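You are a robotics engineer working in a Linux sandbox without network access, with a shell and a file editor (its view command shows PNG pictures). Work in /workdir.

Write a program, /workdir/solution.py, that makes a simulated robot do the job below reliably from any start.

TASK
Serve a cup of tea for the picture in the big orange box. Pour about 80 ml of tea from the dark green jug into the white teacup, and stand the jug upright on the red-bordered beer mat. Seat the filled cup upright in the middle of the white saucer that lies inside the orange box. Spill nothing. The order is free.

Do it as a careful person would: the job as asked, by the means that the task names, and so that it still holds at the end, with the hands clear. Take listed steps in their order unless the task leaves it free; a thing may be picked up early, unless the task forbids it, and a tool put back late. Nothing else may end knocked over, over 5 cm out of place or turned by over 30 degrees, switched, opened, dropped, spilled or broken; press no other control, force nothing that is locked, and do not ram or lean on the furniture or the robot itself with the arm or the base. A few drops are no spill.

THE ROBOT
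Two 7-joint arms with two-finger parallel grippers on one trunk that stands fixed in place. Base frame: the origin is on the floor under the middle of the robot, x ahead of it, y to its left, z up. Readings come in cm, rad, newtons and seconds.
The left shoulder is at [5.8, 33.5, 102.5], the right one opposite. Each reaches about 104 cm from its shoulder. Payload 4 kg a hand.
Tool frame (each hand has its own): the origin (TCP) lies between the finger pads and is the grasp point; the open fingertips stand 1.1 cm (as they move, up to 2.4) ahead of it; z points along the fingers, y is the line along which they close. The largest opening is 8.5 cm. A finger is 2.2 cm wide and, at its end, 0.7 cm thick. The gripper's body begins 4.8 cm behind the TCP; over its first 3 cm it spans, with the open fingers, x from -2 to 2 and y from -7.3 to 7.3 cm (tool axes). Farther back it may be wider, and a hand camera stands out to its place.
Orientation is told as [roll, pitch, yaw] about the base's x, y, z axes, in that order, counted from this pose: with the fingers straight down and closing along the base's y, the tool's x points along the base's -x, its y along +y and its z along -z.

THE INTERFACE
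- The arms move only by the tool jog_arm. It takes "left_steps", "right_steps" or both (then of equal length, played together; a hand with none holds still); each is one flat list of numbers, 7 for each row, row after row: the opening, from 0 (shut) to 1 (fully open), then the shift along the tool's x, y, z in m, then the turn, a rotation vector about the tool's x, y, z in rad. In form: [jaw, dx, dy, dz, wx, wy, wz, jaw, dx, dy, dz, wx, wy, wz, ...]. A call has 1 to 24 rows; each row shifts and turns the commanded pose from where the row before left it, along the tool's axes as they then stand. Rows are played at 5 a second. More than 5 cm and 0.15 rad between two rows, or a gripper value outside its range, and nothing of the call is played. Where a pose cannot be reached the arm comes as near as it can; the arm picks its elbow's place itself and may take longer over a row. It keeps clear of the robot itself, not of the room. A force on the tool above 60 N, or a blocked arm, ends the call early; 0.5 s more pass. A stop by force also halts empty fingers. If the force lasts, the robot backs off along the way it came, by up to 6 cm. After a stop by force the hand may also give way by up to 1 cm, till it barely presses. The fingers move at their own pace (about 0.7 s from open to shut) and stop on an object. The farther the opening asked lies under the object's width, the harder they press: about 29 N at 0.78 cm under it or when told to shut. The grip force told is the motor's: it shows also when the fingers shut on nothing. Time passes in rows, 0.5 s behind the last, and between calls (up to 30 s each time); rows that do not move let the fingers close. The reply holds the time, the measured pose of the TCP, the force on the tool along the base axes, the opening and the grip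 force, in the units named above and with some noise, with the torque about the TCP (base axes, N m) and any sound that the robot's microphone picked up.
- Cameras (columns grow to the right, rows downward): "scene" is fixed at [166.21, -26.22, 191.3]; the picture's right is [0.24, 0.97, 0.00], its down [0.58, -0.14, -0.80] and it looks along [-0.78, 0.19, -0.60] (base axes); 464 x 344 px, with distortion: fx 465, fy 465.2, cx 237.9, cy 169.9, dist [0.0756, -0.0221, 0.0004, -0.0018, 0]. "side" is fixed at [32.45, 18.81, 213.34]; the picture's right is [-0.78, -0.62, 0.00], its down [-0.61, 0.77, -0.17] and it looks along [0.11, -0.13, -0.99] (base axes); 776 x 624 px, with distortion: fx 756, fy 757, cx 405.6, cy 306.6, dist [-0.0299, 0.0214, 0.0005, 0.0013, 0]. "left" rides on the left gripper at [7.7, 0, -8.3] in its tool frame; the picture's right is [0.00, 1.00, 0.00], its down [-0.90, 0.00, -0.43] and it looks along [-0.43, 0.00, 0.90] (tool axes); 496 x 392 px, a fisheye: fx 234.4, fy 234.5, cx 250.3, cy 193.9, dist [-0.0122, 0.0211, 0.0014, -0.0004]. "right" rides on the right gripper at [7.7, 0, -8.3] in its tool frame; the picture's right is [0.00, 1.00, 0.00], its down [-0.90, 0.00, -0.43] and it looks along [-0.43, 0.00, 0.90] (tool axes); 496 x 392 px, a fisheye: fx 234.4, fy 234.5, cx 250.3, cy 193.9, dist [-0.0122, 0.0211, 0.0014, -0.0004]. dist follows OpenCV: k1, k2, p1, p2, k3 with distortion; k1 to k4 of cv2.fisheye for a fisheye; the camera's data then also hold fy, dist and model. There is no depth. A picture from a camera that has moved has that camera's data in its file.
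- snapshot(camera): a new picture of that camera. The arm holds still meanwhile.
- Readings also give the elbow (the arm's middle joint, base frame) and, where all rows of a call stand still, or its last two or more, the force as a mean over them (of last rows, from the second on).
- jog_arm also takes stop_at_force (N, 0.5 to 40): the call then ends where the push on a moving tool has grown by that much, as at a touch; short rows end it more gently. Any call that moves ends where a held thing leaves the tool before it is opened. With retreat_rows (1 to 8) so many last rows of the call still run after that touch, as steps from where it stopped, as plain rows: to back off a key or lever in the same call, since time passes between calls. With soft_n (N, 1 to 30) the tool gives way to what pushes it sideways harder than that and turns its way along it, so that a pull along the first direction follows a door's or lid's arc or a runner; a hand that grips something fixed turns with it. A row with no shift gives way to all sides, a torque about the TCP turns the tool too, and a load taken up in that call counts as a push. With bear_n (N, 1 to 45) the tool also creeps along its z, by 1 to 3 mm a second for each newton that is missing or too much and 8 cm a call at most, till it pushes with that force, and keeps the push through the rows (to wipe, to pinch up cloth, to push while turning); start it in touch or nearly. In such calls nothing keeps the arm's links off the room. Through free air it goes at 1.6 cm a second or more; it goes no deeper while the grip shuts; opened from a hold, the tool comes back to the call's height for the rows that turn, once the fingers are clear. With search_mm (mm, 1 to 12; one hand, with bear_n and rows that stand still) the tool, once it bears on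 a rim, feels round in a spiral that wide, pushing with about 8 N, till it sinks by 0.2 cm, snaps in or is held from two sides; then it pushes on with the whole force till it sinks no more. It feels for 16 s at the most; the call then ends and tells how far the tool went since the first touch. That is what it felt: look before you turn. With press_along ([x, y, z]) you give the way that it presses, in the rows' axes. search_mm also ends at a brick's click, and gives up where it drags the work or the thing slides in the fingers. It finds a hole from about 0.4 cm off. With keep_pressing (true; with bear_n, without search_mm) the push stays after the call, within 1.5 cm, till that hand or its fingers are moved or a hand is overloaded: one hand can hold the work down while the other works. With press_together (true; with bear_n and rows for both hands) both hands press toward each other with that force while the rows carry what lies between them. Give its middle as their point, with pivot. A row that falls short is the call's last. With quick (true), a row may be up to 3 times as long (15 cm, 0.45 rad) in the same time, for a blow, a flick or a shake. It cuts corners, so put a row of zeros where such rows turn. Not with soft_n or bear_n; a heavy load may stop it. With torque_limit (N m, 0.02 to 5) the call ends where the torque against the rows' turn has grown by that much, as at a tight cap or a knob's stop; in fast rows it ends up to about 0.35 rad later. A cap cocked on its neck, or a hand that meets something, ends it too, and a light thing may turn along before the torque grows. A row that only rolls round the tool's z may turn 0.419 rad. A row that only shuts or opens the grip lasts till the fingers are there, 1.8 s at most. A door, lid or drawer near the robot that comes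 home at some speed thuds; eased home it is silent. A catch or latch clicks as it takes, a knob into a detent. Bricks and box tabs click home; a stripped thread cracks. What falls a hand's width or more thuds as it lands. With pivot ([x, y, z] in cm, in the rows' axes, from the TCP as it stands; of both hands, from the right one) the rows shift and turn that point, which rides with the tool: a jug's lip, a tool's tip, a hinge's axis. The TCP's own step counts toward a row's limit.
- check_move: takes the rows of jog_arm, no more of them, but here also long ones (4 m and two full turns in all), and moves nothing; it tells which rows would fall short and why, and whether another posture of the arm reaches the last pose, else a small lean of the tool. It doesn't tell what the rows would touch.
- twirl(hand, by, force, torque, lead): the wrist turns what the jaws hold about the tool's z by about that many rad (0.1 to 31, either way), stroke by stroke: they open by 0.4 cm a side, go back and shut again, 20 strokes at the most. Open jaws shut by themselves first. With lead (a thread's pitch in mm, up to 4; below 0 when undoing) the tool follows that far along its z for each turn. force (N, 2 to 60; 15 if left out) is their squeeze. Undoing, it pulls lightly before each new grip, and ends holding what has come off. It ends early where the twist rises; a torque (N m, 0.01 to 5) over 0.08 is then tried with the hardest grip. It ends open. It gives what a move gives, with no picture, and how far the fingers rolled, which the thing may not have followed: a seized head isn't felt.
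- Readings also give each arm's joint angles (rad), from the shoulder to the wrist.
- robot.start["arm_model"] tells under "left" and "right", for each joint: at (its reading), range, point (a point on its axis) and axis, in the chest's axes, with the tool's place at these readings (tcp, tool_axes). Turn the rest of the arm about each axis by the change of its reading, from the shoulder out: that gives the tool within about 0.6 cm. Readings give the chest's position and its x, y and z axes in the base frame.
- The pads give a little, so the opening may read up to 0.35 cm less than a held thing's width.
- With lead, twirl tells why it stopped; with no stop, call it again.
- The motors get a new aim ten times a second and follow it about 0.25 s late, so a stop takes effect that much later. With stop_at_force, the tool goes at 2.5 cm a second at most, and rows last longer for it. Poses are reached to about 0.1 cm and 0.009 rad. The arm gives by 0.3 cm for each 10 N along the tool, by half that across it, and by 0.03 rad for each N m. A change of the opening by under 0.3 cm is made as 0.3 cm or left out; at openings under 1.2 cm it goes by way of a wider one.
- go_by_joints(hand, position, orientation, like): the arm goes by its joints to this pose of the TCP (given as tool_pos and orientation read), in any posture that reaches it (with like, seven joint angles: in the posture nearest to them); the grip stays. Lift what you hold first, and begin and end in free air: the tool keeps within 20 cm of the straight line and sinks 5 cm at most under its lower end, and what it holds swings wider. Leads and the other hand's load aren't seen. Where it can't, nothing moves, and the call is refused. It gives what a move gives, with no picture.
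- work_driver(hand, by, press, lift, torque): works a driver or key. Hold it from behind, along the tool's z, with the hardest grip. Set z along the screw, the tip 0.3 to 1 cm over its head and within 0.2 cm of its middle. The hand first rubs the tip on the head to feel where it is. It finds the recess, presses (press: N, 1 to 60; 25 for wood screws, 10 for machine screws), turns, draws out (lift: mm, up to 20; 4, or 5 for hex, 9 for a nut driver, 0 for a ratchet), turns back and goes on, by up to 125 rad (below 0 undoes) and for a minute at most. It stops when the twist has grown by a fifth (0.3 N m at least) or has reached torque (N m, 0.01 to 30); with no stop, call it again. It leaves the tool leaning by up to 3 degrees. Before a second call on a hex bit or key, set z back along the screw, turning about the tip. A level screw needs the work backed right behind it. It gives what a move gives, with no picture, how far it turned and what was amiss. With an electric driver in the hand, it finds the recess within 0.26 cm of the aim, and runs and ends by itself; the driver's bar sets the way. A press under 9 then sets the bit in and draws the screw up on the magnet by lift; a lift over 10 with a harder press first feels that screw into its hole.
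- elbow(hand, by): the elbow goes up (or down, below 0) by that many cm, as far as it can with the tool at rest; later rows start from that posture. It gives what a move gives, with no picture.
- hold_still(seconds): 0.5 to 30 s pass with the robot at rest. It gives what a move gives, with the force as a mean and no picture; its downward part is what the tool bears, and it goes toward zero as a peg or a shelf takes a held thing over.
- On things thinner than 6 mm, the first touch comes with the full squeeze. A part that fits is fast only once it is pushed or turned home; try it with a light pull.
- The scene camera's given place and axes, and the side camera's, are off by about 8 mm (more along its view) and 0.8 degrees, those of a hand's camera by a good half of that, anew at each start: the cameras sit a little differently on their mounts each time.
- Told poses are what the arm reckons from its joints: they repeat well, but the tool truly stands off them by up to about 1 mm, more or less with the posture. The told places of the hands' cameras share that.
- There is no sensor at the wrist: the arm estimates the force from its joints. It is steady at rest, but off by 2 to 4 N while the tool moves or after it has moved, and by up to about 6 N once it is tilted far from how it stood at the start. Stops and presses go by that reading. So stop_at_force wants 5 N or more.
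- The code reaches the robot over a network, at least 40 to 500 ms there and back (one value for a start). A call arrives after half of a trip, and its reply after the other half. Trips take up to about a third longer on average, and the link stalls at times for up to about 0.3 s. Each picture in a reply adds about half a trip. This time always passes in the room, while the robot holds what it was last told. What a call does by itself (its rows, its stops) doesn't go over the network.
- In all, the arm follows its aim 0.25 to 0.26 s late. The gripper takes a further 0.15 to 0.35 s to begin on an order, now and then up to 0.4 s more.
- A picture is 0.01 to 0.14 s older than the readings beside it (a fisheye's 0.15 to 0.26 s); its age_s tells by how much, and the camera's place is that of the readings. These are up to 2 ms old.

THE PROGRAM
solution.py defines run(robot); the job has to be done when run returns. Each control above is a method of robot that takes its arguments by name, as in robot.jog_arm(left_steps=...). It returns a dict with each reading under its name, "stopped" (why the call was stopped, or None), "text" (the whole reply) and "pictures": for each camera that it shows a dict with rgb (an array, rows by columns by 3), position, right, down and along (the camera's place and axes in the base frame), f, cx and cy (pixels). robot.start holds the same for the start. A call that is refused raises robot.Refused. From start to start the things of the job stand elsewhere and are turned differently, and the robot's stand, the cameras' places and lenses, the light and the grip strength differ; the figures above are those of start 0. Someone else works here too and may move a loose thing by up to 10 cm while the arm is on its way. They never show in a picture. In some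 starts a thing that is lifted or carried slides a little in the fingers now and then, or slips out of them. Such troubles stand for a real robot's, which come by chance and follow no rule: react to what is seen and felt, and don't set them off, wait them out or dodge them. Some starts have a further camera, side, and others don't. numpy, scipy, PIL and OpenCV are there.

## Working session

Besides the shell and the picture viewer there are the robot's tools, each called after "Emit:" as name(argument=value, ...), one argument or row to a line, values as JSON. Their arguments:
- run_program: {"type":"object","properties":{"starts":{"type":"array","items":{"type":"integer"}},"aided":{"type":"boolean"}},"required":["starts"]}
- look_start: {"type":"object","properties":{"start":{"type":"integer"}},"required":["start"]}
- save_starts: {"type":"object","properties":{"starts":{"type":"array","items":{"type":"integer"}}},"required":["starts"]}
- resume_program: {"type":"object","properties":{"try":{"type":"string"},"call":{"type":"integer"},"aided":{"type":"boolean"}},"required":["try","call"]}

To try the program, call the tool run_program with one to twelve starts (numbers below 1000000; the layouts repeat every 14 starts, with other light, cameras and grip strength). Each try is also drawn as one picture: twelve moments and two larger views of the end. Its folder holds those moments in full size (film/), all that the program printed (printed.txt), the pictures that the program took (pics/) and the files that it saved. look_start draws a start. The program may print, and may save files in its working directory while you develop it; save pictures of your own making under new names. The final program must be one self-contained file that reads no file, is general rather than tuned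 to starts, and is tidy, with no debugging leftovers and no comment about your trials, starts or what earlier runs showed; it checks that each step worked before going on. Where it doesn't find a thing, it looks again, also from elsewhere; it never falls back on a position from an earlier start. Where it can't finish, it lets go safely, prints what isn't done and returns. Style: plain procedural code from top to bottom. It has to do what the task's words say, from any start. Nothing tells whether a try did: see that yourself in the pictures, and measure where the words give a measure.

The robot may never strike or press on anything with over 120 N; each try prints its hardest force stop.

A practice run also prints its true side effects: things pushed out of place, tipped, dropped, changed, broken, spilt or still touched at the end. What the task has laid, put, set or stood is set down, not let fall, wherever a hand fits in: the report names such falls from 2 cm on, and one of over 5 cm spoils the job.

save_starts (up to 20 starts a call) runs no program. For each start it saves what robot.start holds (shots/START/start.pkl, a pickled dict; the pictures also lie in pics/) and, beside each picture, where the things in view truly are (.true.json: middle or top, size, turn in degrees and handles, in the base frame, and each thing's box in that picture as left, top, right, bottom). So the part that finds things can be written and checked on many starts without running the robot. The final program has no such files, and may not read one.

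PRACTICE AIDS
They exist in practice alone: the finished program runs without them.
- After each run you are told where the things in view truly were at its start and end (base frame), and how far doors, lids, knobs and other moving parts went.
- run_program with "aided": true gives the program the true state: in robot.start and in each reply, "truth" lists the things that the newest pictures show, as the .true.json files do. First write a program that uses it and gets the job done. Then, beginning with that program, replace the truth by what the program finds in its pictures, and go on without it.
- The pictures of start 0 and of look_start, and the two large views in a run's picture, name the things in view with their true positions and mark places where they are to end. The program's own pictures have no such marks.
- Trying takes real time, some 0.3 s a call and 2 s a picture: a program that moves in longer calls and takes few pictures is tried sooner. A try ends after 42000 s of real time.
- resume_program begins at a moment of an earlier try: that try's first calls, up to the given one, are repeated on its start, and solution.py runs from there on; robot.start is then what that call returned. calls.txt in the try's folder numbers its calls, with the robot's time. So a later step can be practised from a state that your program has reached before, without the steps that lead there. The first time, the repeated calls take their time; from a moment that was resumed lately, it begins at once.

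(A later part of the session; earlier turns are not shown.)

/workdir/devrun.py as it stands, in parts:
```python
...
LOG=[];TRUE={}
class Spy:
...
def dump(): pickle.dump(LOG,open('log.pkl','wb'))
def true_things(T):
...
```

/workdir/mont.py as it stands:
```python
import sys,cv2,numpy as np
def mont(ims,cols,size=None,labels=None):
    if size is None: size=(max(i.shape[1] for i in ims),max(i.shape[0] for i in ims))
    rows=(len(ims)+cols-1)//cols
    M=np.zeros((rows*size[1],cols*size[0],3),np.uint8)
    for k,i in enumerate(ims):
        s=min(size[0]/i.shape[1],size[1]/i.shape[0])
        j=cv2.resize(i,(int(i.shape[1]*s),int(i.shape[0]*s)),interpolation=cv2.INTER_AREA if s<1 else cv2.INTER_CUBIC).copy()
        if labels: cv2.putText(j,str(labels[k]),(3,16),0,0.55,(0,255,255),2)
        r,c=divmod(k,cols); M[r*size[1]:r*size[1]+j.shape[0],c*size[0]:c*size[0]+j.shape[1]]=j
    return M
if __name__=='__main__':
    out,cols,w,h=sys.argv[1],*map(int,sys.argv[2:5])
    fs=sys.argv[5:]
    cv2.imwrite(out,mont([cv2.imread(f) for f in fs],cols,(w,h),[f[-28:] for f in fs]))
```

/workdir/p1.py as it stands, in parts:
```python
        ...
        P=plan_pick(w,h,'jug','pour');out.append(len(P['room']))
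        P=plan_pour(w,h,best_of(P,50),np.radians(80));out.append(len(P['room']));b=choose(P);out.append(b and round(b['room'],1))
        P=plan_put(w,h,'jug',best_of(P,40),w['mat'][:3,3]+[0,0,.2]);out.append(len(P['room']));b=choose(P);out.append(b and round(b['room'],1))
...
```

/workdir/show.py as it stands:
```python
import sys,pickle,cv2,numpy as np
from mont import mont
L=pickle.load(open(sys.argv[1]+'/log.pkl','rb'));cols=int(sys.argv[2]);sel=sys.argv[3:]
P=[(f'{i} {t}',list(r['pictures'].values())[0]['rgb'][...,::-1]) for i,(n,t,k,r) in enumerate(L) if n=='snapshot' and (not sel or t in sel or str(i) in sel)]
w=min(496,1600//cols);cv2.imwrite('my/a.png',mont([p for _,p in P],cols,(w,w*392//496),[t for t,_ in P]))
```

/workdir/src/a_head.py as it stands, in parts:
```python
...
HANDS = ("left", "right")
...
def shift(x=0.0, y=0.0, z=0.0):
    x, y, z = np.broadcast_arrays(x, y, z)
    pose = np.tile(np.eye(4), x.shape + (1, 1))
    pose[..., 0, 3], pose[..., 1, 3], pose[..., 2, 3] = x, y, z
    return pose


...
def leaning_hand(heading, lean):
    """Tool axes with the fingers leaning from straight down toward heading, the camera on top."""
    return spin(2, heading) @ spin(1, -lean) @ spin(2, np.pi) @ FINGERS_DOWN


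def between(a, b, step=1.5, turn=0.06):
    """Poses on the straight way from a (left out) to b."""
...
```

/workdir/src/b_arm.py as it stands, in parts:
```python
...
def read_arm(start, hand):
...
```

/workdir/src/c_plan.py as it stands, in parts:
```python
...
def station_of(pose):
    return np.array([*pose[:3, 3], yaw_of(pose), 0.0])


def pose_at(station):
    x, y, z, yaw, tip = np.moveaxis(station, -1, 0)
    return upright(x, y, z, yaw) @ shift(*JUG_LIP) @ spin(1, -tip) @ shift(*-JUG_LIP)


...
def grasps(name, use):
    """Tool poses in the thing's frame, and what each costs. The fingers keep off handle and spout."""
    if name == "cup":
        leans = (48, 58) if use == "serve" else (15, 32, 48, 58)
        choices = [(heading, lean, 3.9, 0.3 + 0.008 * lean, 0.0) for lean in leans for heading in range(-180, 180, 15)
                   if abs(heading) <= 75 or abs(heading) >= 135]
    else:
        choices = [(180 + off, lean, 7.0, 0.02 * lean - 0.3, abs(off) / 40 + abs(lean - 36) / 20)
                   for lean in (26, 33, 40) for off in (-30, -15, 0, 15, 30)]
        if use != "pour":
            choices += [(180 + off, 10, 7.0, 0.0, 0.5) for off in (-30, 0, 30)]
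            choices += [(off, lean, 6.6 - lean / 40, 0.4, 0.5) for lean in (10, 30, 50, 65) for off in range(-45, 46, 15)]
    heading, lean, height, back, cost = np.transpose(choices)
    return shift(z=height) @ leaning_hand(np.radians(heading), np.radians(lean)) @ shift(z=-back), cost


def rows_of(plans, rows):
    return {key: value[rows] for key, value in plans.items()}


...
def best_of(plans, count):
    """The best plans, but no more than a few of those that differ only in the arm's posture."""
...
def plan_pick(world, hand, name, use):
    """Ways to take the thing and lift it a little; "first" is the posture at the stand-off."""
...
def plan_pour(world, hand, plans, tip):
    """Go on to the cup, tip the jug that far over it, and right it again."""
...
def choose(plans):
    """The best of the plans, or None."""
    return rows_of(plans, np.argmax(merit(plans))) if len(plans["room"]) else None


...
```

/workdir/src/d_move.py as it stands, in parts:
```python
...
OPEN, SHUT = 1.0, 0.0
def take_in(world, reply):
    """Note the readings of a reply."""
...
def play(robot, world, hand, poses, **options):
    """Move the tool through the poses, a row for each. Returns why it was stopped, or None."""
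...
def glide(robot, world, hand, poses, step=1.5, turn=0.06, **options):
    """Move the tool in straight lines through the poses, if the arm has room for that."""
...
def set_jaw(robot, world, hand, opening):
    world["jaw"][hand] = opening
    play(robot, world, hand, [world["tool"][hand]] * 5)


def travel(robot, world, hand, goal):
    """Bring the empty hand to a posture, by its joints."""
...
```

```bash
cd /workdir; cat e3.py e5.py; ls runs; cat runs/009_start5/printed.txt | tail -60; ls runs/009_start5
```

```text
def run(robot):
    robot=Spy(robot)
    w={'arms':{h:read_arm(robot.start,h) for h in HANDS},'joints':{},'tool':{},'width':{},'jaw':dict.fromkeys(HANDS,OPEN)}
    take_in(w,robot.start);w.update(true_things(TRUE))
    def snap(c,tag):
        robot.tag=tag;r=robot.snapshot(camera=c);robot.tag=''
        p=[x[3] for x in LOG if 'time_s' in x[3]][-1];print(tag,p['time_s'],'w',w['width'][h],'F',p.get(h+'_contact_force'),p.get(h+'_grasp_force'),[(t['name'][-3:],t['centre'],t['yaw'],t['tilt'],{k:v for k,v in t.items() if k not in ('name','centre','yaw','tilt','size','box','handles','foot_top_z')}) for t in r['truth'] if t['name'] in ('water jug','teacup')])
    def pick(name,b):
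        travel(robot,w,h,b['first']);print('q err',w['joints'][h]-b['first'])
        snap(h,name+' standoff')
        w.update(true_things(TRUE))
        g=w[name]@b['grasp']
        glide(robot,w,h,[g@shift(z=-4.5)]);snap(h,name+' near')
        glide(robot,w,h,[g],step=0.5,stop_at_force=8);snap(h,name+' at')
        set_jaw(robot,w,h,SHUT);snap(h,name+' gripped')
        glide(robot,w,h,[shift(z=CARRY_HEIGHT)@g],step=0.5);snap(h,name+' lifted')
    def along(way,grasp):
        glide(robot,w,h,pose_at(spread(way[None],1.4,0.055)[0])@grasp,step=2,turn=0.1)
    def put(name,st,grasp):
        g=pose_at(st)@grasp
        snap(h,name+' above')
        glide(robot,w,h,[shift(z=0.7)@g])
        print('down',play(robot,w,h,between(w['tool'][h],shift(z=-0.8)@g,0.1),stop_at_force=6),w['tool'][h][2,3]-g[2,3]);snap(h,name+' down')
        set_jaw(robot,w,h,OPEN);snap(h,name+' open')
        glide(robot,w,h,[w['tool'][h]@shift(z=-STAND_OFF)],step=1);snap(h,name+' released')
    try:
        h='left'
        park(robot,w,'right')
        P=plan_pick(w,h,'jug','pour');P=plan_pour(w,h,best_of(P,50),np.radians(85));b=choose(plan_put(w,h,'jug',best_of(P,40),w['mat'][:3,3]+[0,0,.2]))
        print(b['way'],b['room'])
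        pick('jug',b)
        along(b['way'][1:4],b['grasp']);snap(h,'beside')
        yaw=b['way'][3,3];last=0
        for tip in (15,30,40,45,50,54,58,62,66,70):
            ts=np.radians(np.linspace(last,tip,int((tip-last)/(2 if tip<=30 else 0.8))+2)[1:]);last=tip
            play(robot,w,h,pose_at(pour_station(w['cup'],yaw,ts))@b['grasp']);snap(h,'tip %d'%tip)
            if tip>=45: take_in(w,robot.hold_still(seconds=2));snap(h,'tip %d later'%tip)
        snap('scene','scene');snap('side','side')
        play(robot,w,h,pose_at(pour_station(w['cup'],yaw,np.radians(np.linspace(70,0,24))))@b['grasp']);snap(h,'righted')
        along(b['way'][3:-1],b['grasp']);put('jug',b['way'][-1],b['grasp'])
        w.update(true_things(TRUE))
        park(robot,w,'left');h='right'
        b=choose(plan_serve(w,h,best_of(plan_pick(w,h,'cup','serve'),80)));print(b['way'],b['room'])
        pick('cup',b)
        along(b['way'][1:-2],b['grasp']);snap(h,'mouth')
        along(b['way'][-3:-1],b['grasp']);put('cup',b['way'][-1],b['grasp'])
    finally: dump()
def run(robot):
    robot=Spy(robot)
    w={'arms':{h:read_arm(robot.start,h) for h in HANDS},'joints':{},'tool':{},'width':{},'jaw':dict.fromkeys(HANDS,OPEN)}
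    take_in(w,robot.start);w.update(true_things(TRUE));h='left'
    def snap(tag):
        robot.tag=tag;r=robot.snapshot(camera=h);robot.tag='';return TRUE['water jug']
    try:
        P=plan_pick(w,h,'jug','pour');P=rows_of(P,(abs(P['grasp'][:,1,1])>0.99)&(abs(P['first'][:,6])<1.8));b=choose(P)
        travel(robot,w,h,b['first'])
        for nm,x,z,lean,back,op in [('neck',0,8.3,26,0,1),('neck',0,7.9,40,0.3,1),('neck',0,7.5,40,0.3,1),('neck',0,8.8,26,0,1),('belly',0,5.6,15,0,1),('handle',5.4,6.8,20,0,.4),('handle',5.5,6.9,35,0,.4),('handle',5.6,6.6,50,0,.4)]:
            snap('look');w.update(true_things(TRUE));J=w['jug']
            G=shift(x,0,z)@leaning_hand(np.pi,np.radians(lean))@shift(z=-back);g=J@G
            try:
                glide(robot,w,h,[g@shift(z=-8)],step=3,turn=0.12);set_jaw(robot,w,h,op)
                glide(robot,w,h,[g],step=1,stop_at_force=8)
                set_jaw(robot,w,h,SHUT);out=[w['width'][h],LOG[-1][3]['left_grasp_force'],snap('grip')['tilt']]
                last=0;st=station_of(J)+[0,0,4.5,0,0];glide(robot,w,h,[pose_at(st)@G],step=1);t=snap('%s %s %s'%(nm,z,lean));out+=['lift',t['tilt'],t['foot_top_z'][0]]
                for tip in (20,36,36,0,-20,0):
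                    ps=[pose_at(st+[0,0,0,0,np.radians(a)])@G for a in np.linspace(last,tip,12)];last=tip
                    play(robot,w,h,ps);out+=['%d:%d'%(tip,snap('tip')['tilt'])]
                print(nm,x,z,lean,*out,w['width'][h])
                glide(robot,w,h,[shift(z=1.5)@g],step=1);play(robot,w,h,between(w['tool'][h],g,0.2),stop_at_force=6)
            except Trouble as e: print(nm,z,lean,e)
            set_jaw(robot,w,h,op);glide(robot,w,h,[w['tool'][h]@shift(z=-8)],step=2)
    finally: dump()
003_start0
004_start0
005_start6
006_start0
007_start6
008_start6
009_start5
009_start6
neck 0 8.3 26 6.24 33.9 0 lift 0 98.5 20:19 36:21 36:21 0:16 -20:30 0:9 6.24
   [jog_arm 48.7] stopped in row 8 (left hand): the force on the tool changed by as much as was asked; the commanded pose now lies on the row's line, as far along as the tool got ["stopped in row 8 (left hand): the force on the tool changed by as much as was asked; the commanded pose now lies on the row's line, as far along as the tool got"]
neck 0 7.9 40 6.24 34.6 0 lift 0 98.6 20:19 36:22 36:22 0:16 -20:30 0:9 6.24
neck 0 7.5 40 6.24 34.7 0 lift 0 98.5 20:20 36:36 36:36 0:1 -20:20 0:0 6.24
   [jog_arm 151.3] None ['left hand out of reach, approached as far as the arm can: row 1 (row 1: joint 6 at its end (1 is at the shoulder); short by 0.4 cm and 0.052 rad)']
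   [jog_arm 152.8] None ['left hand out of reach, approached as far as the arm can: row 1 (row 1: joint 6 at its end (1 is at the shoulder); short by 0.4 cm and 0.052 rad)']
neck 8.8 26 the left hand fell short of its aim
   [jog_arm 156.0] None ['left hand out of reach, approached as far as the arm can: row 1 (row 1: joint 6 at its end (1 is at the shoulder); short by 1.3 cm and 0.0 rad)']
Traceback (most recent call last):
  File "solution.py", line 637, in run
    set_jaw(robot,w,h,op);glide(robot,w,h,[w['tool'][h]@shift(z=-8)],step=2)
                          ~~~~~^^^^^^^^^^^^^^^^^^^^^^^^^^^^^^^^^^^^^^^^^^^^^
  File "solution.py", line 549, in glide
    stopped = play(robot, world, hand, rows, **options)
  File "solution.py", line 539, in play
    raise Trouble(f"the {hand} hand fell short of its aim")
<run_path>.Trouble: the left hand fell short of its aim
calls.txt
film
film.png
log.pkl
pics
printed.txt
solution.py
```

```bash
cd /workdir; python3 show.py runs/009_start5 6; cat runs/009_start6/printed.txt | cut -c1-250
```

```text
   [jog_arm 17.7] stopped in row 5 (left hand): the held thing left the tool; the commanded pose is now the measured one ['stopped in row 5 (left hand): the held thing left the tool; the commanded pose is now the measured one']
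neck 8.3 26 the left hand was stopped: stopped in row 5 (left hand): the held thing left the tool; the commanded pose is now the measured one
neck 0 7.9 40 6.24 23.6 0 lift 0 98.4 20:16 36:15 36:15 0:20 -20:23 0:2 6.24
neck 0 7.5 40 6.24 23.6 0 lift 0 98.4 20:15 36:13 36:13 0:21 -20:25 0:5 6.24
   [jog_arm 91.9] stopped in row 8 (left hand): the force on the tool changed by as much as was asked; the commanded pose now lies on the row's line, as far along as the tool got ["stopped in row 8 (left hand): the force on the tool changed by as muc
neck 0 8.8 26 6.24 23.5 0 lift 0 98.6 20:15 36:15 36:15 0:20 -20:22 0:1 6.24
belly 0 5.6 15 6.57 23.5 0 lift 0 98.4 20:20 36:36 36:36 0:0 -20:20 0:0 6.57
handle 5.4 6.8 20 0.82 23.7 0 lift 33 93.9 20:53 36:69 36:70 0:33 -20:10 0:28 0.79
   [jog_arm 202.3] stopped in row 8 (left hand): the force on the tool changed by as much as was asked; the commanded pose now lies on the row's line, as far along as the tool got ["stopped in row 8 (left hand): the force on the tool changed by as mu
handle 5.5 6.9 35 0.79 23.6 0 lift 0 98.5 20:20 36:44 36:44 0:8 -20:12 0:8 0.79
   [jog_arm 277.3] None ['left hand out of reach, approached as far as the arm can: row 1 (row 1: joint 4 at its end (1 is at the shoulder); short by 0.6 cm and 0.035 rad)']
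handle 6.6 50 the left hand fell short of its aim
```

View /workdir/my/a.png

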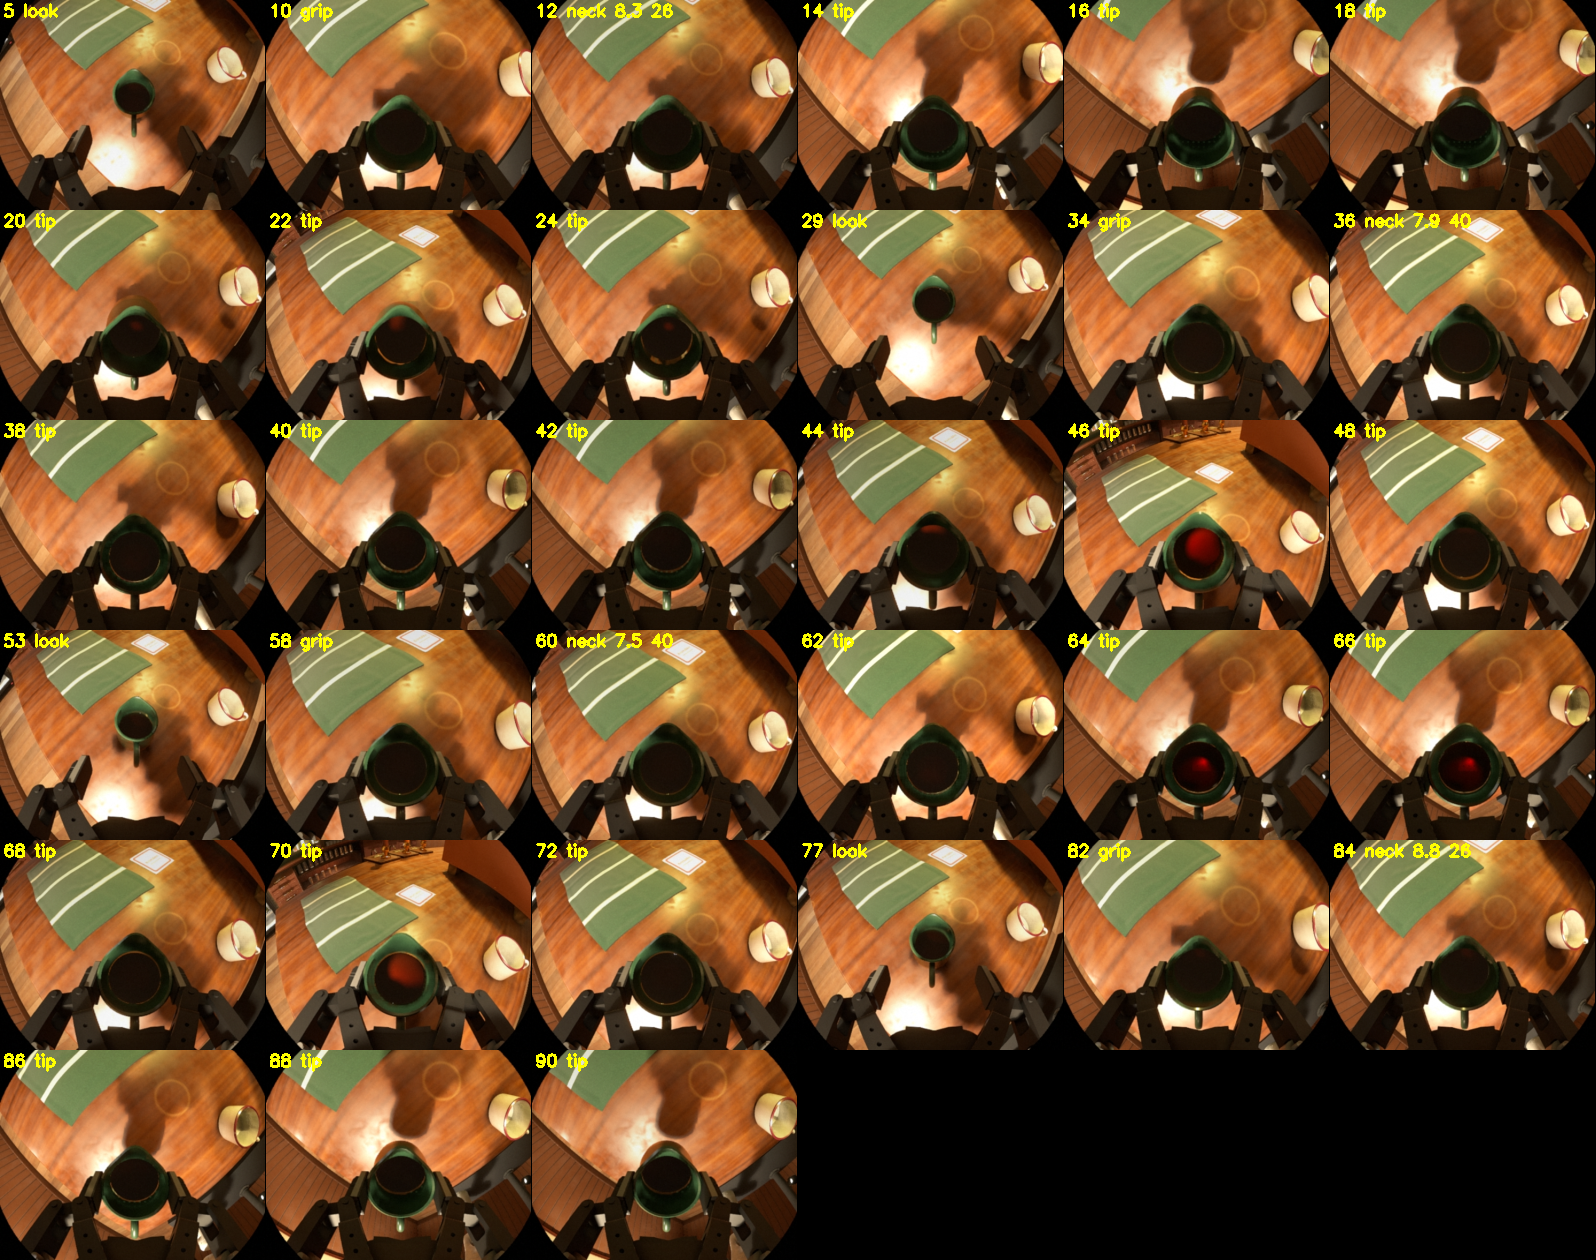

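View /workdir/runs/009_start5/film.png

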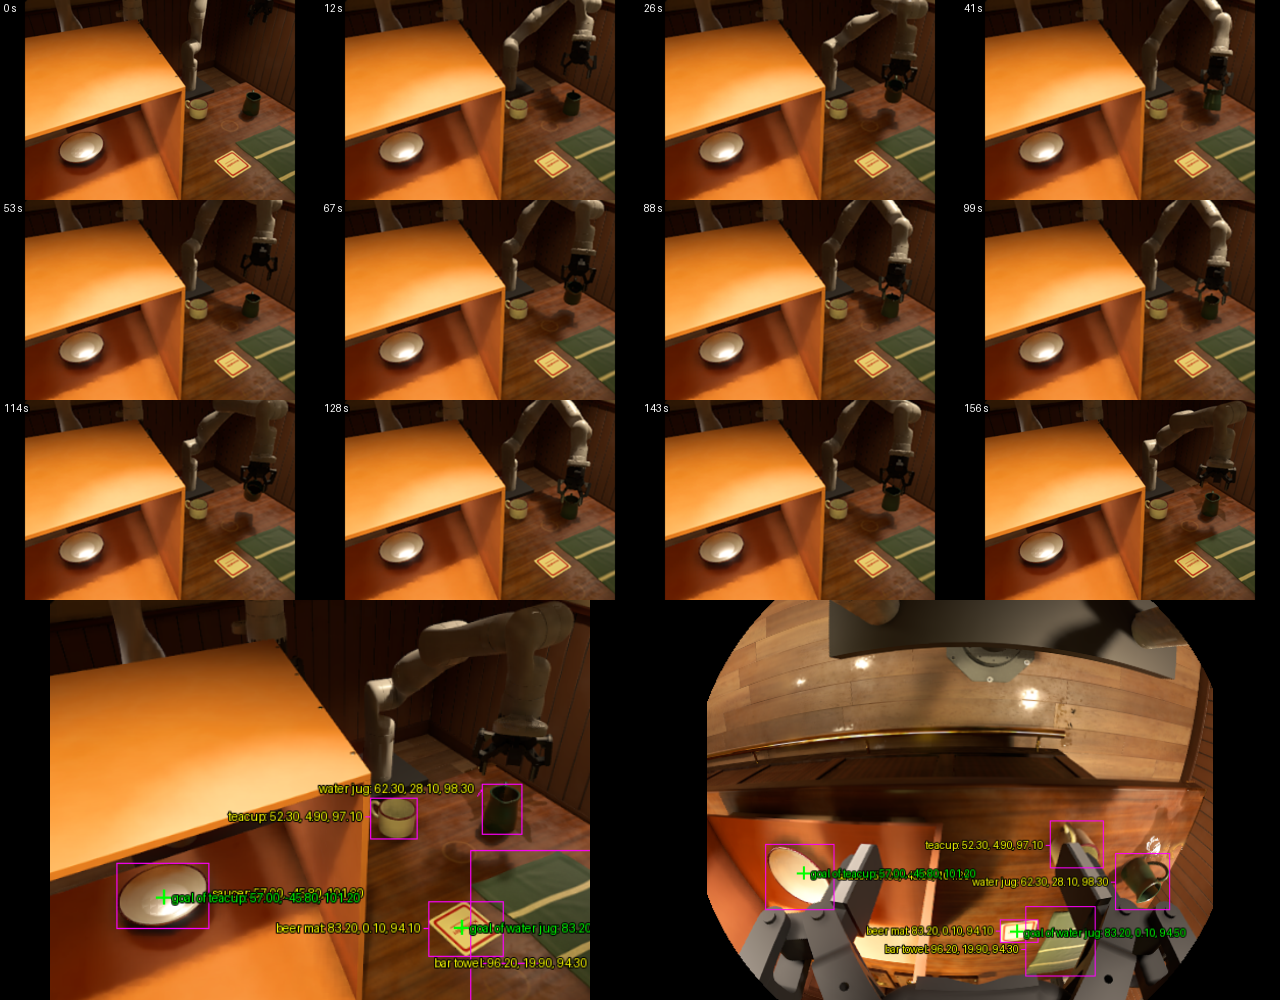

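```bash
cd /workdir; cat > e6.py <<'EOF'
def run(robot):
    robot=Spy(robot)
    w={'arms':{h:read_arm(robot.start,h) for h in HANDS},'joints':{},'tool':{},'width':{},'jaw':dict.fromkeys(HANDS,OPEN)}
    take_in(w,robot.start);w.update(true_things(TRUE));h='left'
    def snap(tag):
        robot.tag=tag;r=robot.snapshot(camera=h);robot.tag='';return TRUE['water jug']
    try:
        P=plan_pick(w,h,'jug','pour');P=rows_of(P,(abs(P['grasp'][:,1,1])>0.99)&(abs(P['first'][:,6])<1.8));b=choose(P)
        travel(robot,w,h,b['first'])
        for nm,x,z,lean,back,op in [('b',0,5.6,35,0,1),('b',0,5.0,35,0,1),('b',0,4.4,35,0,1),('b',0,4.4,25,0,1),('b',0,4.8,45,0,1),('b',0,3.6,30,0,1)]:
            snap('look');w.update(true_things(TRUE));J=w['jug']
            G=shift(x,0,z)@leaning_hand(np.pi,np.radians(lean))@shift(z=-back);g=J@G
            try:
                glide(robot,w,h,[g@shift(z=-8)],step=3,turn=0.12);set_jaw(robot,w,h,op)
                glide(robot,w,h,[g@shift(z=-2)],step=1)
                st=play(robot,w,h,between(w['tool'][h],g,0.25),stop_at_force=6);t=snap('at')
                out=['short',(np.linalg.inv(g)@w['tool'][h])[:3,3],'jug moved',true_things(TRUE)['jug'][:3,3]-J[:3,3],t['tilt']]
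                G=np.linalg.inv(J)@w['tool'][h];g=J@G
                set_jaw(robot,w,h,SHUT);out+=[w['width'][h],LOG[-1][3]['left_grasp_force'],LOG[-1][3]['left_contact_force'],snap('grip')['tilt'],true_things(TRUE)['jug'][:3,3]-J[:3,3]]
                last=0;st=station_of(J)+[0,0,2.5,0,0];glide(robot,w,h,[pose_at(st)@G],step=0.5);t=snap('%s %s %s'%(nm,z,lean));out+=['lift',t['tilt'],t['foot_top_z'][0]]
                for tip in (15,28,0):
                    ps=[pose_at(st+[0,0,0,0,np.radians(a)])@G for a in np.linspace(last,tip,12)];last=tip
                    play(robot,w,h,ps);out+=['%d:%d'%(tip,snap('tip')['tilt'])]
                print(nm,x,z,lean,*out,w['width'][h])
                glide(robot,w,h,[shift(z=1.0)@g],step=1);play(robot,w,h,between(w['tool'][h],g,0.2),stop_at_force=6)
            except Trouble as e: print(nm,z,lean,e)
            set_jaw(robot,w,h,op);glide(robot,w,h,[w['tool'][h]@shift(z=-8)],step=2)
    finally: dump()
EOF
cat src/a_head.py src/b_arm.py src/c_plan.py src/d_move.py devrun.py e6.py > solution.py
```

```text
(no output)
```

Emit:
run_program(
  starts=[6],
  aided=true,
)

```text
start 6: the program ran to its end; ended at 165 s after 122 calls; force stops 0; side effects: spilled 8 ml or g; something was spilt; picture: runs/010_start6/film.png
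truly, at the start (base frame, cm): water jug middle [24.2, 66.9, 98.3], turned -153.0 degrees; teacup middle [41.8, 32.3, 97.1], turned -135.0 degrees; beer mat middle [31.8, 60.2, 94.1], turned -42.0 degrees; saucer middle [74.7, 5.9, 101.6], turned -45.0 degrees
truly, at the end (base frame, cm): water jug middle [20.4, 64.6, 98.3], turned -140.0 degrees; teacup middle [41.8, 32.3, 97.1], turned -135.0 degrees; beer mat middle [31.8, 60.2, 94.1], turned -42.0 degrees; saucer middle [74.7, 5.9, 101.6], turned -45.0 degrees; bar towel middle [50.4, 85.7, 94.3], its own corners [[44.2, 62.7, 94.3], [72.2, 91.0, 94.3], [56.8, 107.7, 94.3], [28.8, 79.4, 94.4]], 100% lying open
 pose now lies on the row's line, as far along as the tool got ["stopped in row 9 (left hand): the force on the tool changed by as much as was asked; the commanded pose now lies on the row's line, as far along as the tool got"]
   [jog_arm 104.5] stopped in row 12 (left hand): the held thing left the tool; the commanded pose is now the measured one ['stopped in row 12 (left hand): the held thing left the tool; the commanded pose is now the measured one']
   [jog_arm 106.2] stopped in row 5 (left hand): the held thing left the tool; the commanded pose is now the measured one ['stopped in row 5 (left hand): the held thing left the tool; the commanded pose is now the measured one']
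b 0 4.4 25 short [ 0.1   0.05 -0.29] jug moved [0. 0. 0.] 0 6.83 22.9 [1.8, 0.6, 2.4] 0 [0. 0. 0.] lift 0 96.2 15:15 28:0 0:0 0.0
   [jog_arm 107.6] stopped in row 3 (left hand): the held thing left the tool; the commanded pose is now the measured one ['stopped in row 3 (left hand): the held thing left the tool; the commanded pose is now the measured one']
b 4.4 25 the left hand was stopped: stopped in row 3 (left hand): the held thing left the tool; the commanded pose is now the measured one
   [jog_arm 118.2] stopped in row 5 (left hand): the force on the tool changed by as much as was asked; the commanded pose now lies on the row's line, as far along as the tool got ["stopped in row 5 (left hand): the force on the tool changed by as much as was asked; the commanded pose now lies on the row's line, as far along as the tool got"]
b 0 4.8 45 short [ 0.02 -0.06 -1.38] jug moved [0.1 0.  0. ] 0 6.44 23.8 [1.0, 3.3, -0.8] 0 [0.1 0.1 0. ] lift 0 94.0 15:13 28:18 0:5 6.2
   [jog_arm 135.3] stopped in row 3 (left hand): the force on the tool changed by as much as was asked; the commanded pose now lies on the row's line, as far along as the tool got ["stopped in row 3 (left hand): the force on the tool changed by as much as was asked; the commanded pose now lies on the row's line, as far along as the tool got"]
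   [jog_arm 145.2] stopped in row 5 (left hand): the force on the tool changed by as much as was asked; the commanded pose now lies on the row's line, as far along as the tool got ["stopped in row 5 (left hand): the force on the tool changed by as much as was asked; the commanded pose now lies on the row's line, as far along as the tool got"]
b 0 3.6 30 short [ 0.09 -0.02 -1.36] jug moved [0. 0. 0.] 0 6.67 23.6 [0.9, 0.8, 2.6] 0 [-0.02  0.02  0.  ] lift 1 96.4 15:15 28:28 0:0 6.67
```

```bash
cd /workdir; cut -c1-230 runs/010_start6/printed.txt; python3 show.py runs/010_start6 8
```

```text
b 0 5.6 35 short [-0.09 -0.02  0.03] jug moved [0. 0. 0.] 0 6.6 23.4 [0.0, 1.9, -0.4] 0 [0. 0. 0.] lift 0 96.5 15:15 28:28 0:0 6.6
   [jog_arm 40.9] stopped in row 9 (left hand): the force on the tool changed by as much as was asked; the commanded pose now lies on the row's line, as far along as the tool got ["stopped in row 9 (left hand): the force on the to
b 0 5.0 35 short [-0.02  0.04  0.01] jug moved [0. 0. 0.] 0 6.73 24.5 [0.8, 1.8, 0.0] 0 [ 0.1 -0.1  0. ] lift 1 96.5 15:15 28:28 0:1 6.57
   [jog_arm 56.6] stopped in row 4 (left hand): the force on the tool changed by as much as was asked; the commanded pose now lies on the row's line, as far along as the tool got ["stopped in row 4 (left hand): the force on the to
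   [jog_arm 66.5] stopped in row 6 (left hand): the force on the tool changed by as much as was asked; the commanded pose now lies on the row's line, as far along as the tool got ["stopped in row 6 (left hand): the force on the to
b 0 4.4 35 short [ 0.03 -0.04 -0.96] jug moved [0.1 0.1 0. ] 0 6.6 23.7 [0.8, 2.7, 2.2] 0 [0.1 0.1 0. ] lift 0 96.5 15:15 28:28 0:0 6.6
   [jog_arm 93.8] stopped in row 9 (left hand): the force on the tool changed by as much as was asked; the commanded pose now lies on the row's line, as far along as the tool got ["stopped in row 9 (left hand): the force on the to
   [jog_arm 104.5] stopped in row 12 (left hand): the held thing left the tool; the commanded pose is now the measured one ['stopped in row 12 (left hand): the held thing left the tool; the commanded pose is now the measured one']
   [jog_arm 106.2] stopped in row 5 (left hand): the held thing left the tool; the commanded pose is now the measured one ['stopped in row 5 (left hand): the held thing left the tool; the commanded pose is now the measured one']
b 0 4.4 25 short [ 0.1   0.05 -0.29] jug moved [0. 0. 0.] 0 6.83 22.9 [1.8, 0.6, 2.4] 0 [0. 0. 0.] lift 0 96.2 15:15 28:0 0:0 0.0
   [jog_arm 107.6] stopped in row 3 (left hand): the held thing left the tool; the commanded pose is now the measured one ['stopped in row 3 (left hand): the held thing left the tool; the commanded pose is now the measured one']
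b 4.4 25 the left hand was stopped: stopped in row 3 (left hand): the held thing left the tool; the commanded pose is now the measured one
   [jog_arm 118.2] stopped in row 5 (left hand): the force on the tool changed by as much as was asked; the commanded pose now lies on the row's line, as far along as the tool got ["stopped in row 5 (left hand): the force on the t
b 0 4.8 45 short [ 0.02 -0.06 -1.38] jug moved [0.1 0.  0. ] 0 6.44 23.8 [1.0, 3.3, -0.8] 0 [0.1 0.1 0. ] lift 0 94.0 15:13 28:18 0:5 6.2
   [jog_arm 135.3] stopped in row 3 (left hand): the force on the tool changed by as much as was asked; the commanded pose now lies on the row's line, as far along as the tool got ["stopped in row 3 (left hand): the force on the t
   [jog_arm 145.2] stopped in row 5 (left hand): the force on the tool changed by as much as was asked; the commanded pose now lies on the row's line, as far along as the tool got ["stopped in row 5 (left hand): the force on the t
b 0 3.6 30 short [ 0.09 -0.02 -1.36] jug moved [0. 0. 0.] 0 6.67 23.6 [0.9, 0.8, 2.6] 0 [-0.02  0.02  0.  ] lift 1 96.4 15:15 28:28 0:0 6.67
```

View /workdir/my/a.png

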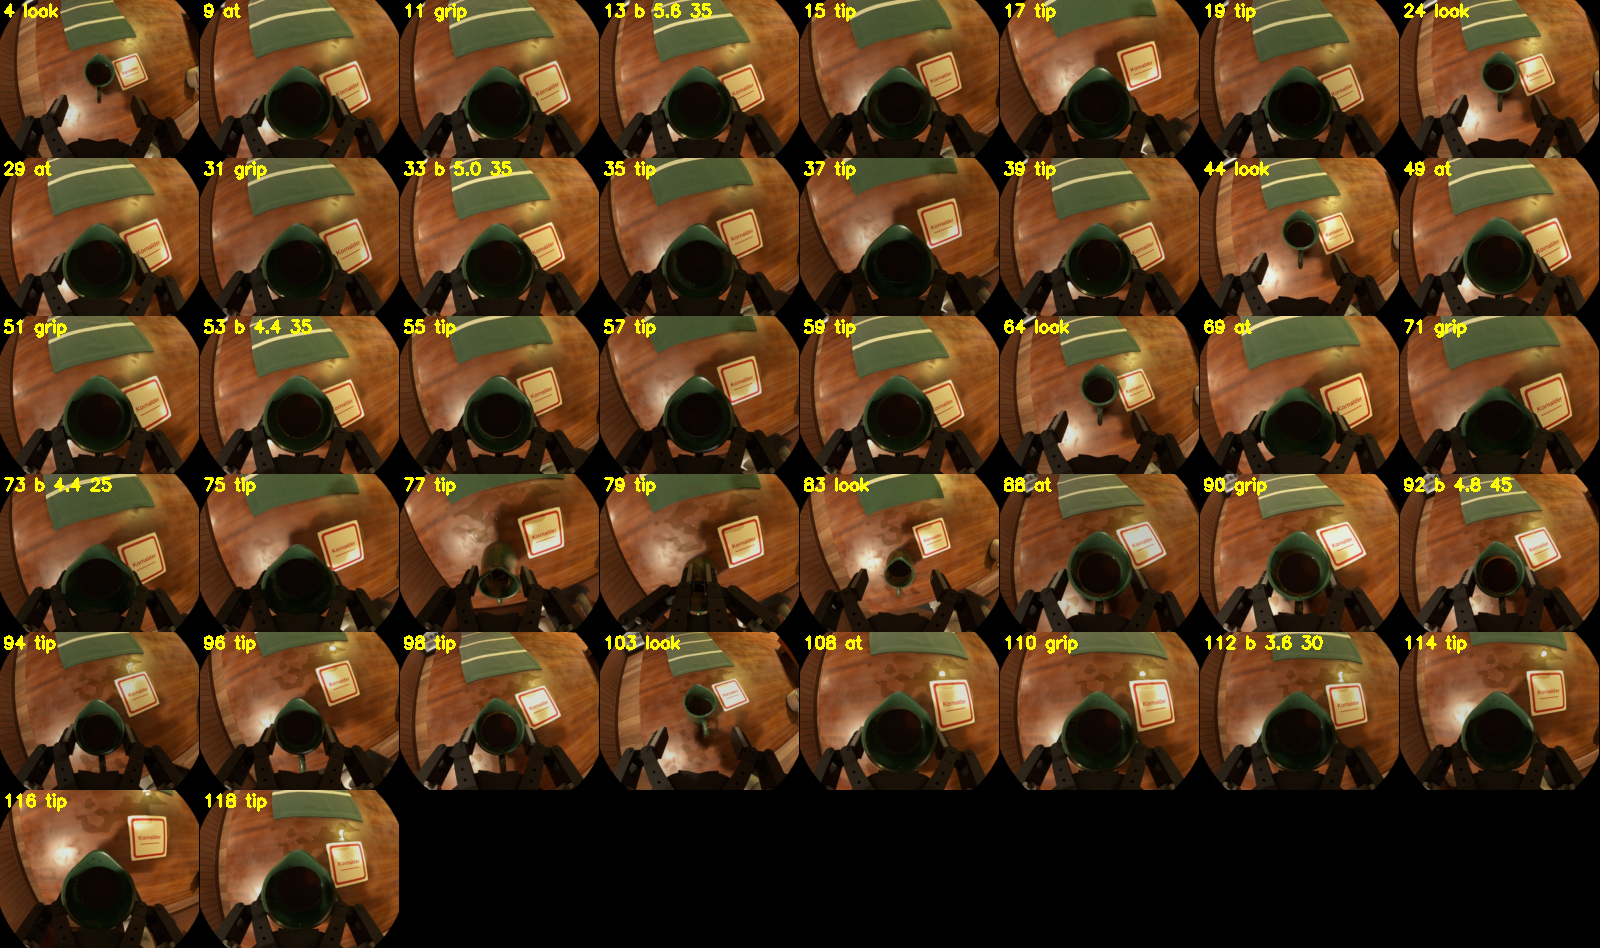

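```bash
cd /workdir
python3 - <<'EOF'
import re
s=open('src/c_plan.py').read()
old=s[s.index("        choices = [(180 + off, lean, 7.0"):s.index("    heading, lean, height, back, cost")]
new='''        choices = [(180 + off, lean, height, 0.0, abs(off) / 40 + abs(lean - 33) / 20)
                   for lean, height in ((27, 5.4), (33, 5.6), (38, 5.9)) for off in (-24, -12, 0, 12, 24)]
        if use != "pour":
            choices += [(180 + off, 12, 5.4, 0.0, 0.5) for off in (-30, 0, 30)]
            choices += [(off, lean, 5.6 - lean / 50, 0.0, 0.5) for lean in (10, 30, 50, 65) for off in range(-45, 46, 15)]
'''
open('src/c_plan.py','w').write(s.replace(old,new))
s=open('e3.py').read()
s=s.replace("for tip in (15,30,40,45,50,54,58,62,66,70):","for tip in (15,25,30,35,40,45,50,54,58,62,66,70):").replace("if tip>=45","if tip>=35")
s=s.replace("plan_pour(w,h,best_of(P,50),np.radians(85))","plan_pour(w,h,best_of(P,50),np.radians(80))")
open('e3.py','w').write(s)
EOF
cat src/a_head.py src/b_arm.py src/c_plan.py src/d_move.py devrun.py e3.py > solution.py; cat p1.py
```

```text
for f in ('src/a_head','src/b_arm','src/c_plan','devlib'): exec(open(f'{f}.py').read())
for s in LAY:
    w=true_world(s);w['other_makes_way']=True
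    for h in HANDS:
        t=time.time();out=[]
        P=plan_pick(w,h,'jug','pour');out.append(len(P['room']))
        P=plan_pour(w,h,best_of(P,50),np.radians(80));out.append(len(P['room']));b=choose(P);out.append(b and round(b['room'],1))
        P=plan_put(w,h,'jug',best_of(P,40),w['mat'][:3,3]+[0,0,.2]);out.append(len(P['room']));b=choose(P);out.append(b and round(b['room'],1))
        t1=time.time()-t;t=time.time()
        w2=dict(w,jug=w['mat'])
        P=plan_pick(w2,h,'cup','serve');o2=[len(P['room'])]
        P=plan_serve(w2,h,best_of(P,80));b=choose(P);o2+=[len(P['room']),b and round(b['room'],1)]
        print(s,h,'pour',*out,'%.1fs'%t1,'| serve',*o2,'%.1fs'%(time.time()-t))
```

Emit:
run_program(
  starts=[7,8],
  aided=true,
)

```text
start 7: the program ran to its end; ended at 208 s after 112 calls; force stops 0; side effects: none; picture: runs/011_start7/film.png
truly, at the start (base frame, cm): water jug middle [64.5, 39.2, 98.3], turned -154.0 degrees; teacup middle [45.8, 7.9, 97.1], turned -56.0 degrees; beer mat middle [61.2, 7.9, 94.1], turned -138.0 degrees; saucer middle [52.0, -32.1, 101.6], turned -90.0 degrees; viewing box middle [63.0, -32.1, 116.4], turned -90.0 degrees
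truly, at the end (base frame, cm): water jug middle [61.7, 9.2, 98.5], turned 69.0 degrees; teacup middle [52.3, -33.8, 104.0], turned -85.0 degrees; beer mat middle [61.2, 7.9, 94.1], turned -138.0 degrees; saucer middle [52.0, -32.1, 101.6], turned -90.0 degrees; viewing box middle [63.0, -32.1, 116.4], turned -90.0 degrees
69.0, 0, {}), ('cup', [45.8, 7.9, 97.1], -56.0, 0, {})]
jug released 129.7 w 8.48 F [-0.7, -0.1, 0.9] 0.0 [('jug', [61.7, 9.2, 98.5], 69.0, 0, {}), ('cup', [45.8, 7.9, 97.1], -56.0, 0, {})]
[[ 44.85   9.31  94.    -0.98   0.  ]
 [ 44.85   9.31  95.5   -0.98   0.  ]
 [ 40.2   13.57  95.5   -1.24   0.  ]
 [ 41.5    7.4   95.5   -1.5    0.  ]
 [ 41.5    7.4  104.3   -1.5    0.  ]
 [ 32.7    0.4  104.3   -1.5    0.  ]
 [ 32.7   -8.6  104.3   -1.5    0.  ]
 [ 39.5  -17.6  104.3   -1.5    0.  ]
 [ 52.   -32.1  104.3   -1.5    0.  ]
 [ 52.   -32.1  101.2   -1.5    0.  ]] 0.03289494255978109
q err [-0.01 -0.   -0.01 -0.   -0.   -0.    0.  ]
cup standoff 171.3 w 8.52 F [0.1, -1.1, 1.3] 0.1 [('jug', [61.7, 9.2, 98.5], 69.0, 0, {}), ('cup', [45.8, 7.9, 97.1], -56.0, 0, {})]
cup near 173.4 w 8.52 F [-1.0, -3.5, 1.4] 0.0 [('jug', [61.7, 9.2, 98.5], 69.0, 0, {}), ('cup', [45.8, 7.9, 97.1], -56.0, 0, {})]
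cup at 176.6 w 8.52 F [0.2, -3.3, 1.7] 0.1 [('jug', [61.7, 9.2, 98.5], 69.0, 0, {}), ('cup', [45.8, 7.9, 97.1], -56.0, 0, {})]
cup gripped 179.3 w 8.0 F [0.6, -3.3, 1.7] 37.8 [('jug', [61.7, 9.2, 98.5], 69.0, 0, {}), ('cup', [45.9, 8.0, 97.1], -56.0, 0, {})]
cup lifted 181.2 w 8.0 F [0.1, -2.2, -2.5] 37.7 [('jug', [61.7, 9.2, 98.5], 69.0, 0, {}), ('cup', [46.0, 8.0, 98.4], -55.0, 1, {})]
mouth 191.8 w 8.0 F [-0.5, -0.7, -0.6] 37.4 [('jug', [61.7, 9.2, 98.5], 69.0, 0, {}), ('cup', [39.8, -19.3, 107.2], -85.0, 0, {})]
cup above 196.0 w 8.0 F [-2.5, 1.3, -1.3] 38.0 [('jug', [61.7, 9.2, 98.5], 69.0, 0, {}), ('cup', [52.5, -33.7, 107.3], -85.0, 0, {})]
   [jog_arm 201.0] stopped in row 12 (right hand): the force on the tool changed by as much as was asked; the commanded pose now lies on the row's line, as far along as the tool got ["stopped in row 12 (right hand): the force on the tool changed by as much as was asked; the commanded pose now lies on the row's line, as far along as the tool got"]
down stopped in row 12 (right hand): the force on the tool changed by as much as was asked; the commanded pose now lies on the row's line, as far along as the tool got -0.10768533474946196
cup down 201.0 w 8.0 F [-0.5, 0.4, 2.8] 37.4 [('jug', [61.7, 9.2, 98.5], 69.0, 0, {}), ('cup', [52.3, -33.8, 104.0], -85.0, 0, {})]
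cup open 203.7 w 8.52 F [-0.1, 0.4, 2.8] 0.1 [('jug', [61.7, 9.2, 98.5], 69.0, 0, {}), ('cup', [52.3, -33.8, 104.0], -85.0, 0, {})]
cup released 207.1 w 8.52 F [-0.2, -3.0, -0.5] 0.2 [('jug', [61.7, 9.2, 98.5], 69.0, 0, {}), ('cup', [52.3, -33.8, 104.0], -85.0, 0, {})]

start 8: the program ran to its end; ended at 179 s after 114 calls; force stops 0; side effects: none; picture: runs/011_start8/film.png
truly, at the start (base frame, cm): water jug middle [19.9, 46.2, 98.3], turned 154.0 degrees; teacup middle [38.0, 49.8, 97.1], turned -135.0 degrees; beer mat middle [18.0, 67.5, 94.1], turned 5.0 degrees; saucer middle [68.9, 11.7, 101.6], turned -45.0 degrees; viewing box middle [76.7, 19.5, 116.4], turned -45.0 degrees
truly, at the end (base frame, cm): water jug middle [17.3, 68.8, 98.5], turned 120.0 degrees; teacup middle [67.7, 10.6, 104.0], turned -136.0 degrees; beer mat middle [18.0, 67.5, 94.1], turned 5.0 degrees; saucer middle [68.9, 11.7, 101.6], turned -45.0 degrees; viewing box middle [76.7, 19.5, 116.4], turned -45.0 degrees
8, 97.1], -135.0, 0, {})]
jug released 111.0 w 8.51 F [-0.7, 0.2, -1.8] 0.2 [('jug', [17.3, 68.8, 98.5], 120.0, 0, {}), ('cup', [38.0, 49.8, 97.1], -135.0, 0, {})]
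[[ 39.2   51.    94.    -2.36   0.  ]
 [ 39.2   51.    95.5   -2.36   0.  ]
 [ 36.38  41.62  95.5   -2.36   0.  ]
 [ 33.57  32.23  95.5   -2.36   0.  ]
 [ 33.57  32.23 104.3   -2.36   0.  ]
 [ 32.29  21.06 104.3   -2.36   0.  ]
 [ 38.66  14.69 104.3   -2.36   0.  ]
 [ 49.83  13.14 104.3   -2.36   0.  ]
 [ 68.9   11.7  104.3   -2.36   0.  ]
 [ 68.9   11.7  101.2   -2.36   0.  ]] 0.5315030555598321
q err [ 0.01 -0.02  0.05  0.01 -0.01 -0.03 -0.02]
cup standoff 147.6 w 8.51 F [0.3, 0.2, 2.1] 0.0 [('jug', [17.3, 68.8, 98.5], 120.0, 0, {}), ('cup', [38.0, 49.8, 97.1], -135.0, 0, {})]
cup near 149.2 w 8.51 F [0.2, 0.3, 2.4] 0.1 [('jug', [17.3, 68.8, 98.5], 120.0, 0, {}), ('cup', [38.0, 49.8, 97.1], -135.0, 0, {})]
cup at 151.7 w 8.51 F [-0.9, 0.6, 2.3] 0.1 [('jug', [17.3, 68.8, 98.5], 120.0, 0, {}), ('cup', [38.0, 49.8, 97.1], -135.0, 0, {})]
cup gripped 153.8 w 8.06 F [-0.3, 1.3, 2.3] 31.8 [('jug', [17.3, 68.8, 98.5], 120.0, 0, {}), ('cup', [38.0, 49.8, 97.1], -136.0, 0, {})]
cup lifted 155.2 w 8.06 F [0.1, 0.4, -1.5] 31.5 [('jug', [17.3, 68.8, 98.5], 120.0, 0, {}), ('cup', [37.9, 49.9, 98.5], -136.0, 0, {})]
mouth 166.1 w 8.06 F [-0.3, 1.5, -2.1] 31.7 [('jug', [17.3, 68.8, 98.5], 120.0, 0, {}), ('cup', [48.5, 12.0, 107.3], -136.0, 0, {})]
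cup above 169.7 w 8.06 F [-0.3, 1.0, -1.5] 31.5 [('jug', [17.3, 68.8, 98.5], 120.0, 0, {}), ('cup', [67.7, 10.5, 107.3], -136.0, 0, {})]
   [jog_arm 174.0] stopped in row 13 (right hand): the force on the tool changed by as much as was asked; the commanded pose now lies on the row's line, as far along as the tool got ["stopped in row 13 (right hand): the force on the tool changed by as much as was asked; the commanded pose now lies on the row's line, as far along as the tool got"]
down stopped in row 13 (right hand): the force on the tool changed by as much as was asked; the commanded pose now lies on the row's line, as far along as the tool got -0.17485831787416828
cup down 174.0 w 8.06 F [1.1, -0.7, 3.4] 31.9 [('jug', [17.3, 68.8, 98.5], 120.0, 0, {}), ('cup', [67.8, 10.6, 104.0], -136.0, 0, {})]
cup open 175.9 w 8.51 F [2.1, 0.3, 3.3] 0.1 [('jug', [17.3, 68.8, 98.5], 120.0, 0, {}), ('cup', [67.7, 10.6, 104.0], -136.0, 0, {})]
cup released 178.9 w 8.51 F [-0.3, 1.6, 0.5] 0.2 [('jug', [17.3, 68.8, 98.5], 120.0, 0, {}), ('cup', [67.7, 10.6, 104.0], -136.0, 0, {})]
```

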